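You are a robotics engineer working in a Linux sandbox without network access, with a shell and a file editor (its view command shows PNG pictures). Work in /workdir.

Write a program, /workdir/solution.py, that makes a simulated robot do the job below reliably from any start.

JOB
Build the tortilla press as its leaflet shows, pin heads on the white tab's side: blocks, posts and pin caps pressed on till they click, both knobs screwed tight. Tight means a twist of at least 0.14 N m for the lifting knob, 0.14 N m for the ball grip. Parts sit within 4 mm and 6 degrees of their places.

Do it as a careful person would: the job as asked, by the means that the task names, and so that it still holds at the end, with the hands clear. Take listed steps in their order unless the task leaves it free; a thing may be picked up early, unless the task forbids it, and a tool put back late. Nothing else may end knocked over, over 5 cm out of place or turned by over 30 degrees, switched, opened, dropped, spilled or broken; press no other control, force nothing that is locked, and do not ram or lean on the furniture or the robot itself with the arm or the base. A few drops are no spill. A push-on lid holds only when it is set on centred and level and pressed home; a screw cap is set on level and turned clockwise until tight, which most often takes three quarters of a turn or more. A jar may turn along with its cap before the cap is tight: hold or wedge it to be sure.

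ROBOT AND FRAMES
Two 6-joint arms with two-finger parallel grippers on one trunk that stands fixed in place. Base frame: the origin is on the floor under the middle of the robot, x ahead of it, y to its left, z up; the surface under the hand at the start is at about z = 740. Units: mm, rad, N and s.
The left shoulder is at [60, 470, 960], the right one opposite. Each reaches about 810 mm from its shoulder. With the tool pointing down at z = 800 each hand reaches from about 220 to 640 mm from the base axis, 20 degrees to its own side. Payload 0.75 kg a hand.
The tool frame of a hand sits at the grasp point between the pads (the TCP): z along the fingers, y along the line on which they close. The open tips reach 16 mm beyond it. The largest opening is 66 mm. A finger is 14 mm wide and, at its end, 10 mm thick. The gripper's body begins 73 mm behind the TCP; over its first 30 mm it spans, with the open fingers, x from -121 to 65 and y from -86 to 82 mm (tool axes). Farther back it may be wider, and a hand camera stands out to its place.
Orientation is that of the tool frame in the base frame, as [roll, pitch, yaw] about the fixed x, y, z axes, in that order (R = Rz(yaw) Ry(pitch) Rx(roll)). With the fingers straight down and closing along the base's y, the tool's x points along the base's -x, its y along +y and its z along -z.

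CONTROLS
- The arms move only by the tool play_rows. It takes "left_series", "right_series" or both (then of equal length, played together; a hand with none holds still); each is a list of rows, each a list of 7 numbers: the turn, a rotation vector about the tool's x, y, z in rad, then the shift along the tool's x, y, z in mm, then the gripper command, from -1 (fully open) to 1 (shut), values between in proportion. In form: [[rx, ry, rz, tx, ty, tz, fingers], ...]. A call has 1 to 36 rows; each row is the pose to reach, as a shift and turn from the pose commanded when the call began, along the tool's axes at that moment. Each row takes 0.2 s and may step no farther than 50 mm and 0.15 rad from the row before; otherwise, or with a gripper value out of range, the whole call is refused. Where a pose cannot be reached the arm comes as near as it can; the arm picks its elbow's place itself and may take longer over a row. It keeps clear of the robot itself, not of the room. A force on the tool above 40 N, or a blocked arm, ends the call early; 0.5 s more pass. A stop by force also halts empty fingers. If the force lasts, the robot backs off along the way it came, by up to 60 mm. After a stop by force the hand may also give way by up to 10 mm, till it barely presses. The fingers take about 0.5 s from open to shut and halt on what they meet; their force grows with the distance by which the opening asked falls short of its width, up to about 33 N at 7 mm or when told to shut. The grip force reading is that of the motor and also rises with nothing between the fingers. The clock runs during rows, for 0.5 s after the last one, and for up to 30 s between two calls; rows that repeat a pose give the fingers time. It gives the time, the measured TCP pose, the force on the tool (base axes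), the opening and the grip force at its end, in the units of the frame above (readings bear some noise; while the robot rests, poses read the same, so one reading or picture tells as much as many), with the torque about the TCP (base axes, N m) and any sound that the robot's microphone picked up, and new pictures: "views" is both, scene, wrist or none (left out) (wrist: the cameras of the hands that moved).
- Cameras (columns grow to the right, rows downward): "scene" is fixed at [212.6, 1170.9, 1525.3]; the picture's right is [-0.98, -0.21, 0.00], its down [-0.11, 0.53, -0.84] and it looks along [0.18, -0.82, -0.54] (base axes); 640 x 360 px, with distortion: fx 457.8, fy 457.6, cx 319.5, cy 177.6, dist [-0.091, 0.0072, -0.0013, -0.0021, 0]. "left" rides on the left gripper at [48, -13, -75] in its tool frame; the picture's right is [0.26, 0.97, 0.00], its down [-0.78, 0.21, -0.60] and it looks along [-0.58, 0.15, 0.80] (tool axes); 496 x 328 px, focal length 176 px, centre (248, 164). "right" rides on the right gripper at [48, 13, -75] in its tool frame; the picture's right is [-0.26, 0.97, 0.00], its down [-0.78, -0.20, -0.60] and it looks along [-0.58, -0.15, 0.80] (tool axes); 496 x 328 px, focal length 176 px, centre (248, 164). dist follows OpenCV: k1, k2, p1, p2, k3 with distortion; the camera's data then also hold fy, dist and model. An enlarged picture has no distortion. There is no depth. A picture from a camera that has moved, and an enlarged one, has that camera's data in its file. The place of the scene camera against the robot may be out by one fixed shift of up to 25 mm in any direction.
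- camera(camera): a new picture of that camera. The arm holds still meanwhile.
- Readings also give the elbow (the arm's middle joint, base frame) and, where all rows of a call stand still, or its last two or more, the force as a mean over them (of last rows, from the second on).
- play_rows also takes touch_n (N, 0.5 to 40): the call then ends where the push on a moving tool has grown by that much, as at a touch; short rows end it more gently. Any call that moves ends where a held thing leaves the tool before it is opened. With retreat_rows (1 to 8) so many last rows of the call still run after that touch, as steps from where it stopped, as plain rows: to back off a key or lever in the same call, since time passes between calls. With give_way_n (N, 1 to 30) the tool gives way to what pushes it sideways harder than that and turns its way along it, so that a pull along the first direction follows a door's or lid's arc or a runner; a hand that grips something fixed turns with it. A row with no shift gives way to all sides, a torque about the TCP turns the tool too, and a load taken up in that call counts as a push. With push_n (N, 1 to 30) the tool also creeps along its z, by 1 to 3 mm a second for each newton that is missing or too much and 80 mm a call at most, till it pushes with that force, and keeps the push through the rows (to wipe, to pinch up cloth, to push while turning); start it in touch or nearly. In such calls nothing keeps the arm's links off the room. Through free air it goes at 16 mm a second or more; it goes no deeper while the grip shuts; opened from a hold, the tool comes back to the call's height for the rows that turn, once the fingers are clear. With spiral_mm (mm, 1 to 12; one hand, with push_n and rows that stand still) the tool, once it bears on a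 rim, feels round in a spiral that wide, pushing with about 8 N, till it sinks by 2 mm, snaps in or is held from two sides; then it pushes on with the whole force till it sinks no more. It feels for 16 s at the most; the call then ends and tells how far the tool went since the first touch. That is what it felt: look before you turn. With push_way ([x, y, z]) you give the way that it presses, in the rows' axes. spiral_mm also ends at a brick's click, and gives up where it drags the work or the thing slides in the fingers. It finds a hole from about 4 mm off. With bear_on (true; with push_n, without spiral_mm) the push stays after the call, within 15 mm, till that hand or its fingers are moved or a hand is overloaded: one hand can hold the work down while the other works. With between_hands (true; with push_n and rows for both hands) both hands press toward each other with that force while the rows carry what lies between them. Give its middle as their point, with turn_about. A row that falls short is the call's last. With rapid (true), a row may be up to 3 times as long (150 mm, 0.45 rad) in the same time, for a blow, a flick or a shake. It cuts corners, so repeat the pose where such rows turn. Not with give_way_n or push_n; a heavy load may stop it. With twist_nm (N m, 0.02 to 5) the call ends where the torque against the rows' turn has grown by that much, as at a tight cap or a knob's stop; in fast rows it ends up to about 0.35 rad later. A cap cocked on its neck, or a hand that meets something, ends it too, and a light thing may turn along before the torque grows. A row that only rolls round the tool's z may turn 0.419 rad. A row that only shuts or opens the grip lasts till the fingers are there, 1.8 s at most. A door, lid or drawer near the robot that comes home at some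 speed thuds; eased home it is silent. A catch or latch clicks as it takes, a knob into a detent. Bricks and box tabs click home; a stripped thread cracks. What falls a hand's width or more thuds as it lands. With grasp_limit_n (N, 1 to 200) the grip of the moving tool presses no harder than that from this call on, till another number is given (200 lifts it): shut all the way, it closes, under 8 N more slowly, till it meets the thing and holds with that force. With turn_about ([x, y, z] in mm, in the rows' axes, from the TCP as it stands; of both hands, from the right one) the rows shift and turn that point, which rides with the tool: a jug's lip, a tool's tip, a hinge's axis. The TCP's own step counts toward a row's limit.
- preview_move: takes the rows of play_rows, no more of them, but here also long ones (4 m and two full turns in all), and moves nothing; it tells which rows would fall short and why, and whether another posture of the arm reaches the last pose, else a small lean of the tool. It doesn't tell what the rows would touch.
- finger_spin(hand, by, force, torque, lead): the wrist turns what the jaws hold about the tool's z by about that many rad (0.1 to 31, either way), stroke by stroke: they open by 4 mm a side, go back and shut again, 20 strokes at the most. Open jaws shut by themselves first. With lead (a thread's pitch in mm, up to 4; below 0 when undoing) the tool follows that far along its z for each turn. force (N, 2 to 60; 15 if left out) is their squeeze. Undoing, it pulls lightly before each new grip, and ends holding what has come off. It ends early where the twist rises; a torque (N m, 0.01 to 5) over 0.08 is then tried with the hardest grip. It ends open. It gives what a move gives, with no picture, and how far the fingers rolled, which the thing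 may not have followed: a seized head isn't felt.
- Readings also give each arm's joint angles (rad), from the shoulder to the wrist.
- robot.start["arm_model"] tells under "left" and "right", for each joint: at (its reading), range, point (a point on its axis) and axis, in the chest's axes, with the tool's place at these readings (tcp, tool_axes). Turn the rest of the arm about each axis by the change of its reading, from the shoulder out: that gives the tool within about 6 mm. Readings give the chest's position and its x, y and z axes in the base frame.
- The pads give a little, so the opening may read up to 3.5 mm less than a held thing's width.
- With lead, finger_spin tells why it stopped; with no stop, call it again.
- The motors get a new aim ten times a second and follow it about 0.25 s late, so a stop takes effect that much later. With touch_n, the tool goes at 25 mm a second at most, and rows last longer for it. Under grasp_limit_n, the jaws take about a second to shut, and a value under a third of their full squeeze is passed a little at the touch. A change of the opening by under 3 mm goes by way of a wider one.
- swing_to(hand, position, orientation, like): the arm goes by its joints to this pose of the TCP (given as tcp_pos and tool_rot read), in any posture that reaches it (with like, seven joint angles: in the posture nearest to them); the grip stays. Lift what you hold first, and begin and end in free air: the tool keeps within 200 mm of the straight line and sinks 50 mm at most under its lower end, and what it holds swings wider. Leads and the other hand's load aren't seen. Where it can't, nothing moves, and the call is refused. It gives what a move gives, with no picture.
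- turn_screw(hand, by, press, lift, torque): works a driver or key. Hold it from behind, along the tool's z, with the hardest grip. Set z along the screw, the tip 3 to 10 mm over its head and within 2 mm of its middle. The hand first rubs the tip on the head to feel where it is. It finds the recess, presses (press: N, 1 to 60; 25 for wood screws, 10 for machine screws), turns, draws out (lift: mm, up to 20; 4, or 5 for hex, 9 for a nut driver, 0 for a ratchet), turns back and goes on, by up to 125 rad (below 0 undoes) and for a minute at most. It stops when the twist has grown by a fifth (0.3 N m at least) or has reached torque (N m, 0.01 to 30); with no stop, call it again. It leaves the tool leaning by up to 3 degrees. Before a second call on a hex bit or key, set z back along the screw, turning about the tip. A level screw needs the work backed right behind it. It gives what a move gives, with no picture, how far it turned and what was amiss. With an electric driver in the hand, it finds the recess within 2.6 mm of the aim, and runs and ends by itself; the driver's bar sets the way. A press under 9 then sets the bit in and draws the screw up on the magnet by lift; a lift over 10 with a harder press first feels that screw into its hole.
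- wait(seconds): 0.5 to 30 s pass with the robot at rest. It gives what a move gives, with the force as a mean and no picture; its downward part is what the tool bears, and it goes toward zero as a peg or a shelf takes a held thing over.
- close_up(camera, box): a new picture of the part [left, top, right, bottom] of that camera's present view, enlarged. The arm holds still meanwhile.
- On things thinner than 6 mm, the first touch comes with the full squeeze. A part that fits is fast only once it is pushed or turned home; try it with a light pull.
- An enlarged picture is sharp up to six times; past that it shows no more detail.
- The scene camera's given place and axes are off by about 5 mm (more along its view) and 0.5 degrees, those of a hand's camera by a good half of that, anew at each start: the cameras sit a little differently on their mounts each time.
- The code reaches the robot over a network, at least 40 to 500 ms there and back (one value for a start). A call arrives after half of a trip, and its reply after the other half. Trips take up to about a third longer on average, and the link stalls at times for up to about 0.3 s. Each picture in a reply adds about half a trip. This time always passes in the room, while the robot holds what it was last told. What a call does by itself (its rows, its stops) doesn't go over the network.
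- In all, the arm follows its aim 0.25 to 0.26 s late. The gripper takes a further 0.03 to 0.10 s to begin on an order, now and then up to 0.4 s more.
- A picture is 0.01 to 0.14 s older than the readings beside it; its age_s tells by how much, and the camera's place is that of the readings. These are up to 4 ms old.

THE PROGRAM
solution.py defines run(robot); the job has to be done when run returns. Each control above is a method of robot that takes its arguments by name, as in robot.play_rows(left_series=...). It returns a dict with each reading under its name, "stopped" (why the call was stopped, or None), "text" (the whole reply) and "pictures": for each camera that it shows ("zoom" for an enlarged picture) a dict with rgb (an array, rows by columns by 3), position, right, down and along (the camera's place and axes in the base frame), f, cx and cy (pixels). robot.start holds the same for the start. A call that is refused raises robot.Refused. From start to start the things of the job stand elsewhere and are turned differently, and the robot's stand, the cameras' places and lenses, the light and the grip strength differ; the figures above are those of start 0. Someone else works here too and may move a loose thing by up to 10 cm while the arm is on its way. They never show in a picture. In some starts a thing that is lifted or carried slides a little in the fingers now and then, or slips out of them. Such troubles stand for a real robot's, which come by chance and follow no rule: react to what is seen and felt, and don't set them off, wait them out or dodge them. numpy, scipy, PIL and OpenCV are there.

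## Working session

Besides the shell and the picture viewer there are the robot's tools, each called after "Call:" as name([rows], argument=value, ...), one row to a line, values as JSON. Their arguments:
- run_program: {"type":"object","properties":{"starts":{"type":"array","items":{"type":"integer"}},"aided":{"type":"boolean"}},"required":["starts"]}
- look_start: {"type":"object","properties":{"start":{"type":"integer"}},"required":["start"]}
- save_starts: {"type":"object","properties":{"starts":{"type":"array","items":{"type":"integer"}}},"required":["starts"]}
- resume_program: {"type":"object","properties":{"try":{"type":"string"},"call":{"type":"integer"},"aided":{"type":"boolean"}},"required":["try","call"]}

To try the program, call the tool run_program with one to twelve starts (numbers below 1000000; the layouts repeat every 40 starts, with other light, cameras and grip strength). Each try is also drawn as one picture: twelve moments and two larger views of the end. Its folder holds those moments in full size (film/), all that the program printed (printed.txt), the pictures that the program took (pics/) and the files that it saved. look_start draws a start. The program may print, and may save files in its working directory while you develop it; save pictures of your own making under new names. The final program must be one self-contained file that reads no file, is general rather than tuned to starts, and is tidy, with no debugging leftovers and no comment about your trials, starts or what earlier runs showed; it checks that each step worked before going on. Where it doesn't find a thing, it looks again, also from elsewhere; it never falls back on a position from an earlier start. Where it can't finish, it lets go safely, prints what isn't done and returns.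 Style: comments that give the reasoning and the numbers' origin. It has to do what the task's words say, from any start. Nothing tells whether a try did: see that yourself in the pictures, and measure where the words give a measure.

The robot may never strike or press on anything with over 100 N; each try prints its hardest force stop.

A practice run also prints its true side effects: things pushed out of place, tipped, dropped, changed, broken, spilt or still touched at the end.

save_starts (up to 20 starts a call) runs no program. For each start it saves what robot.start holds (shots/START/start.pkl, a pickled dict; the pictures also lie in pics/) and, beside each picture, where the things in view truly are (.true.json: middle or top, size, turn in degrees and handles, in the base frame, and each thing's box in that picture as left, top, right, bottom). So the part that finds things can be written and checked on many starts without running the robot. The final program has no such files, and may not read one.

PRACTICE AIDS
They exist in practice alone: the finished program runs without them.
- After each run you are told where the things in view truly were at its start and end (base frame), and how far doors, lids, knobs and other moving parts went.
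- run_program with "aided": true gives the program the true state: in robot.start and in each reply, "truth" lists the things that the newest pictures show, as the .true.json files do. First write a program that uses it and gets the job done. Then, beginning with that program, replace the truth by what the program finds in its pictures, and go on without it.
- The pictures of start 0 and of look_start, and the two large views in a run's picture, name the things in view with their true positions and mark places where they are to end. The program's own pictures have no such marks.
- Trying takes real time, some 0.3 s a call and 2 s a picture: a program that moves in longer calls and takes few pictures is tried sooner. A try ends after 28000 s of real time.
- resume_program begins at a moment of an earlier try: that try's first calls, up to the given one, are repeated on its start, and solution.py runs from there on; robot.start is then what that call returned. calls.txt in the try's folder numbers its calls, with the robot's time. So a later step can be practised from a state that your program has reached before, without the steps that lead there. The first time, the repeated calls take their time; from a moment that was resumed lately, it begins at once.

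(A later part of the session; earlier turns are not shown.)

```bash
cd /workdir; cat src/c_vision.py
```

```text
# ----------------------------------------------------------------------------------------------
# Fitting shapes to the edges in pictures
# ----------------------------------------------------------------------------------------------
# Brightness and two colour differences. The colours count double: shadows and wood grain are
# mostly steps in brightness, the outlines of the parts are steps in colour too.
OPPONENT = np.array([[0.33, 0.34, 0.33], [1.6, -1.6, 0.0], [0.8, 0.8, -1.6]], np.float32)

# The materials as Gaussians over (log R/G, log G/B, log G), with the table's own colour moved to
# TABLE_TINT: name, mean, standard deviations, correlations (first with second, first with third,
# second with third).
TABLE_TINT = np.array([0.19, 0.28])
MATERIALS = [
    ("table", (0.19, 0.28, 5.08), (0.03, 0.05, 0.25), (0.6, -0.4, -0.3)),
    ("dark", (0.34, 0.21, 4.3), (0.08, 0.11, 0.35), (0.85, 0.0, 0.0)),
    ("oak", (0.39, 0.50, 4.65), (0.08, 0.12, 0.35), (0.7, -0.4, -0.3)),
    ("white", (0.04, 0.03, 5.3), (0.04, 0.05, 0.25), (0.5, 0.0, 0.0)),
    ("grey", (0.03, -0.02, 4.6), (0.08, 0.10, 0.4), (0.7, 0.0, 0.0)),
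    ("black", (0.03, -0.02, 3.5), (0.11, 0.13, 0.4), (0.6, 0.0, 0.0)),
    ("green", (-0.55, 0.42, 4.4), (0.22, 0.14, 0.4), (-0.5, 0.0, 0.0)),
    ("red", (1.05, 0.05, 3.9), (0.25, 0.10, 0.4), (0.3, -0.5, 0.0)),
]
# What each kind of piece may look like.
LOOKS = {"dark": ("dark",), "oak": ("oak",), "dowel": ("table", "oak"), "white": ("white", "grey"),
         "steel": ("white", "grey", "black"), "black": ("black", "grey"), "green": ("green",),
         "red": ("red",), "wood": ("dark", "oak"), "table": ("table",)}


def log_colours(rgb):
    logs = np.log(np.asarray(rgb, np.float32) + 6)
    return np.stack([logs[..., 0] - logs[..., 1], logs[..., 1] - logs[..., 2], logs[..., 1]], -1)


def table_tint(rgb):
    """The colour cast of a camera, from the table's colour in a wide picture (mean shift)."""
    values, mode = log_colours(rgb[::3, ::3]).reshape(-1, 3), np.r_[TABLE_TINT, 5.1]
    for width in (1.6, 1.2, 1.0, 1.0, 1.0):
        weights = np.exp(-0.5 * (((values - mode) / (width * np.array([0.05, 0.08, 0.3]))) ** 2).sum(1))
        mode = weights @ values / (weights.sum() + 1e-9)
    return mode[:2] - TABLE_TINT


class Picture:
    def __init__(self, data, tint=(0.0, 0.0)):
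        self.rgb = np.asarray(data["rgb"], np.uint8)
        self.height, self.width = self.rgb.shape[:2]
        self.f, self.centre = data["f"], np.array([data["cx"], data["cy"]]) - 0.5
        self.read = frame(square(np.array([data["right"], data["down"], data["along"]]).T),
                          data["position"])
        smooth = cv2.GaussianBlur(self.rgb.astype(np.float32), (0, 0), 0.6)
        self.colours = smooth @ OPPONENT.T
        self.logs = log_colours(smooth) - np.float32([*tint, 0])
        self.steps, self.odds = None, None

    def looks(self, kind):
        """For each pixel the chance that it shows this kind of piece."""
        if self.odds is None:
            odds = {}
            for name, mean, deviations, (ab, ac, bc) in MATERIALS:
                cover = np.outer(deviations, deviations) * [[1, ab, ac], [ab, 1, bc], [ac, bc, 1]]
                whiten = np.linalg.inv(np.linalg.cholesky(cover)).astype(np.float32)
                far = (((self.logs - np.float32(mean)) @ whiten.T) ** 2) @ np.ones(3, np.float32)
                # Student's t with 9 degrees of freedom: shadows and glare lie far out.
                odds[name] = odds.get(name, 0) + np.linalg.det(whiten) / (1 + far / 9) ** 6
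            total = sum(odds.values()) + np.float32(0.02)
            self.odds = {look: sum(odds[name] for name in names) / total for look, names in LOOKS.items()}
        return self.odds[kind]

    def project(self, points):
        return self.f * points[..., :2] / np.maximum(points[..., 2:], 1.0) + self.centre

    def rays(self, pixels):
        flat = (np.asarray(pixels, float) - self.centre) / self.f
        return np.concatenate([flat, np.ones_like(flat[..., :1])], -1)

    def inside(self, pixels, margin=0):
        return ((pixels >= margin) & (pixels <= np.array([self.width, self.height]) - 1 - margin)).all(-1)

    def sample(self, image, pixels):
        flat = pixels.reshape(len(pixels), -1, 2).astype(np.float32)
        values = cv2.remap(image, flat, None, cv2.INTER_LINEAR, borderMode=cv2.BORDER_REPLICATE)
        return values.reshape(pixels.shape[:-1] + image.shape[2:])

    def step_maps(self):
        """For 8 directions: how strong a step across that direction each pixel shows (0 to 1)."""
        if self.steps is None:
            smooth = cv2.GaussianBlur(self.colours, (0, 0), 0.7)
            level = cv2.GaussianBlur(smooth[..., 0], (0, 0), 2.0)[..., None] + 20
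            du = cv2.Sobel(smooth, cv2.CV_32F, 1, 0, scale=1 / 8) / level
            dv = cv2.Sobel(smooth, cv2.CV_32F, 0, 1, scale=1 / 8) / level
            uu, uv, vv = (du * du).sum(-1), (du * dv).sum(-1), (dv * dv).sum(-1)
            self.steps = np.zeros((8,) + uu.shape, np.float32)
            for k in range(8):
                c, s = np.cos(k * np.pi / 8), np.sin(k * np.pi / 8)
                across = c * c * uu + 2 * c * s * uv + s * s * vv
                along = uu + vv - across
                strength = np.sqrt(np.maximum(across - 4 * along, 0))
                self.steps[k] = cv2.dilate(strength / (strength + 0.04), np.ones((3, 3)))
        return self.steps

    def find_steps(self, pixels, normals, kinds, span):
        """The four best steps within span pixels across each point: offsets, appeal and strengths.
        On an outline, a step appeals in full only where the piece's colour ends at it."""
        offsets = np.arange(-span - 2, span + 3)
        tangents = normals[:, ::-1] * [1, -1]
        grid = (pixels[:, None, None] + offsets[:, None, None] * normals[:, None, None]
                + np.array([-1.5, 0, 1.5])[:, None] * tangents[:, None, None])
        profile = self.sample(self.colours, grid).mean(2)
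        slope = np.linalg.norm(profile[:, 2:] - profile[:, :-2], axis=-1) / 2
        before, peak, after = slope[:, :-2], slope[:, 1:-1], slope[:, 2:]
        level = (profile[:, :-4, 0] + profile[:, 4:, 0]) / 2 + 20
        strength = np.where((peak > before) & (peak >= after), peak / level, 0)
        at = offsets[2:-2] + np.clip((after - before) / (2 * (2 * peak - before - after) + 1e-6), -0.5, 0.5)
        strength = strength ** 2 / (strength ** 2 + 0.035 ** 2)
        appeal = strength.copy()
        for kind in set(kinds) - {""}:
            which = kinds == kind
            own = self.sample(self.looks(kind), grid[which]).mean(2)
            appeal[which] *= 0.2 + 0.8 * np.clip(1.5 * (own[:, :-4] - own[:, 4:]), 0, 1)
            strength[which] *= 0.6 + 0.4 * np.clip(2 * own[:, :-4], 0, 1)
        best = np.argsort(-appeal, 1)[:, :4]
        return [np.take_along_axis(values, best, 1) for values in (at, appeal, strength)]


class Outline:
    """Points along the visible edges of a shape in one picture."""

    def __init__(self, picture, shape, pose, blockers=(), spacing=4.0, most=400):
        """pose and the blockers' poses are given in the camera's frame."""
        eye = inv(pose)[:3, 3]
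        starts, ends, out, piece = shape.edges(eye)
        a, b = apply(pose, starts), apply(pose, ends)
        length = np.linalg.norm(picture.project(a) - picture.project(b), axis=1)
        length = np.minimum(length, 3 * picture.width) * (np.maximum(a[:, 2], b[:, 2]) > 20)
        total = np.r_[0, np.cumsum(length)]
        along = np.arange(spacing / 2, total[-1], spacing)
        edge = np.searchsorted(total, along, "right") - 1
        share = (along - total[edge]) / length[edge]
        points = starts[edge] + share[:, None] * (ends - starts)[edge]
        seen = apply(pose, points)
        keep = np.flatnonzero((seen[:, 2] > 20) & picture.inside(picture.project(seen), 4)
                              & (points[:, 2] > shape.true_from))
        keep = keep[~shape.hides(points[keep], eye, piece[edge[keep]])]
        for other, other_pose in blockers:
            back = inv(other_pose)
            keep = keep[~other.hides(apply(back, seen[keep]), back[:3, 3])]
        self.in_view = len(keep) / max(len(along), 1)
        if len(keep) > most:
            spacing *= len(keep) / most
            keep = keep[np.linspace(0, len(keep) - 1, most).astype(int)]
        edge = edge[keep]
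        self.scale = picture.f / seen[keep, 2]
        # Neighbouring points err alike: 32 pixels or 12 mm of an edge are worth one reading.
        self.worth = spacing / np.maximum(32, 12 * self.scale)
        self.picture, self.points, self.piece = picture, points[keep], piece[edge]
        self.ways, self.out = unit(ends - starts)[edge], out[edge]
        self.pixels = picture.project(seen[keep])
        tangents = unit(picture.project(apply(pose, self.points + 0.1 * self.ways)) - self.pixels)
        self.normals = tangents[:, ::-1] * [1, -1]
        outward = picture.project(apply(pose, self.points + 0.1 * self.out)) - self.pixels
        self.normals *= np.where(np.sum(outward * self.normals, 1) < 0, -1, 1)[:, None]
        self.outer = self.out.any(1)
        self.kinds = np.where(self.outer, np.array([p.colour or "" for p in shape.pieces])[self.piece], "")

    def best_shift(self, reach):
        """The shift in pixels, up to reach, that lays the outline best on the picture's steps."""
        maps = self.picture.step_maps()
        bins = np.round(np.arctan2(self.normals[:, 1], self.normals[:, 0]) / (np.pi / 8)).astype(int) % 8
        rim, size = reach + 4, 2 * reach + 1
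        padded = np.pad(maps, ((0, 0), (rim, rim), (rim, rim)), constant_values=0.2)
        own = {kind: np.pad(self.picture.looks(kind), rim, mode="edge") for kind in set(self.kinds) - {""}}

        def window(image, pixel):
            u, v = np.round(pixel).astype(int) + 4
            return image[v:v + size, u:u + size]

        score = np.zeros((size, size), np.float32)
        for k, pixel, normal, kind in zip(bins, self.pixels, self.normals, self.kinds):
            if kind:
                ends = window(own[kind], pixel - 3 * normal) - window(own[kind], pixel + 3 * normal)
                score += window(padded[k], pixel) * (0.2 + 0.8 * np.maximum(ends, 0))
            else:
                score += 0.4 * window(padded[k], pixel)
        score = cv2.GaussianBlur(score, (0, 0), 1.0)
        v, u = np.mgrid[-reach:reach + 1, -reach:reach + 1]
        best = np.argmax(score * (1 - 0.15 * (u * u + v * v) / reach ** 2))
        return np.array([u.flat[best], v.flat[best]], float)

    def rates(self, pose):
        """Pixels that each point moves in u and v for a shift and turn of the shape in its own axes."""
        seen = apply(pose, self.points)
        slope = np.zeros((len(seen), 2, 3))
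        slope[:, 0, 0] = slope[:, 1, 1] = 1
        slope[:, :, 2] = -seen[:, :2] / seen[:, 2:]
        slope = (slope * (self.picture.f / seen[:, 2])[:, None, None]) @ pose[:3, :3]
        return np.concatenate([slope, np.cross(self.points[:, None], slope)], 2)


def nudged(pose, step):
    return pose @ frame(rot(step[3:]), step[:3])


def own_difference(A, B):
    D = inv(A) @ B
    return np.r_[D[:3, 3], rotvec(D)]


class Fit:
    """The pose of a shape in the camera's frame, from pictures taken at one place.

    spread is the covariance of the guess, as a shift and turn in the shape's own axes.
    support is the share of the visible outline that found its edge, details the same without the
    shape's main piece."""

    def __init__(self, pictures, shape, guess, spread, blockers=(), start=None):
        self.pose = guess if start is None else start
        self.support, self.details, self.count, self.spread = 0.0, 0.0, 0, spread
        weight = np.linalg.inv(spread)
        widest = sorted(pictures, key=lambda picture: picture.f)[:1]
        if start is None:
            self.slide(widest[0], shape, spread, blockers)
        for used, span, widths in ((widest, 20, (12, 8, 5)), (pictures, 9, (4, 2.5, 1.5)),
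                                   (pictures, 4, (1.5, 1.0, 0.8))):
            self.outlines = [Outline(picture, shape, self.pose, blockers) for picture in used]
            self.outlines = [outline for outline in self.outlines if len(outline.points)]
            self.count = sum(len(outline.points) for outline in self.outlines)
            if self.count < 8:
                self.support = 0.0
                continue
            found = [o.picture.find_steps(o.pixels, o.normals, o.kinds, span) for o in self.outlines]
            offsets, appeal, strengths = (np.vstack(column) for column in zip(*found))
            rates = np.vstack([np.einsum("nk,nkj->nj", o.normals, o.rates(self.pose)) for o in self.outlines])
            trust = np.concatenate([np.where(o.outer, 1.0, 0.5) * o.worth for o in self.outlines])
            scale = np.concatenate([o.scale for o in self.outlines])
            prior, step = own_difference(guess, self.pose), np.zeros(6)
            for width in np.repeat(widths, 3):
                # The shapes themselves are good to about 0.1 mm.
                error = np.hypot(0.5 * width, 0.1 * scale)
                misses = (offsets - (rates @ step)[:, None]) / error[:, None]
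                odds = appeal * np.exp(-0.5 * (misses / 2) ** 2)
                shares = odds / (odds.sum(1, keepdims=True) + 0.1)
                worth = trust / error ** 2
                information = (rates.T * (shares.sum(1) * worth)) @ rates + weight
                step = np.linalg.solve(information, rates.T @ ((shares * offsets).sum(1) * worth) - weight @ prior)
            self.pose, self.spread = nudged(self.pose, step), np.linalg.inv(information)
            self.hits = (strengths * np.exp(-0.5 * (misses / 3) ** 2)).max(1)
            self.support = float(np.average(self.hits, weights=trust))
            minor = np.concatenate([o.piece != 0 for o in self.outlines])
            self.details = self.hits[minor].sum() / (minor.sum() + 2)
        off = own_difference(guess, self.pose)
        self.surprise = float(np.sqrt(off @ weight @ off))

    def slide(self, picture, shape, spread, blockers):
        """A first, wide search: the outline slides over the picture as a whole."""
        outline = Outline(picture, shape, self.pose, blockers, most=200)
        if len(outline.points) < 8:
            return
        rates = outline.rates(self.pose).mean(0)
        pixel_spread = rates @ spread @ rates.T
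        reach = int(np.clip(3 * np.sqrt(np.linalg.eigvalsh(pixel_spread)[-1]), 4, 90))
        gain = spread @ rates.T @ np.linalg.inv(pixel_spread + 0.01 * np.eye(2))
        self.pose = nudged(self.pose, gain @ outline.best_shift(reach))


def carry(T):
    """Takes a small shift and turn of one frame to that of a frame which stands at T in it."""
    R, p = T[:3, :3], T[:3, 3]
    A = np.zeros((6, 6))
    A[:3, :3] = A[3:, 3:] = R.T
    A[:3, 3:] = R.T @ np.cross(np.eye(3), p).T
    return A


def carried(spread, T):
    return carry(T) @ spread @ carry(T).T


def spread_of(shifts, degrees):
    return np.diag(np.r_[np.ones(3) * shifts, np.ones(3) * degrees * DEG] ** 2)
```

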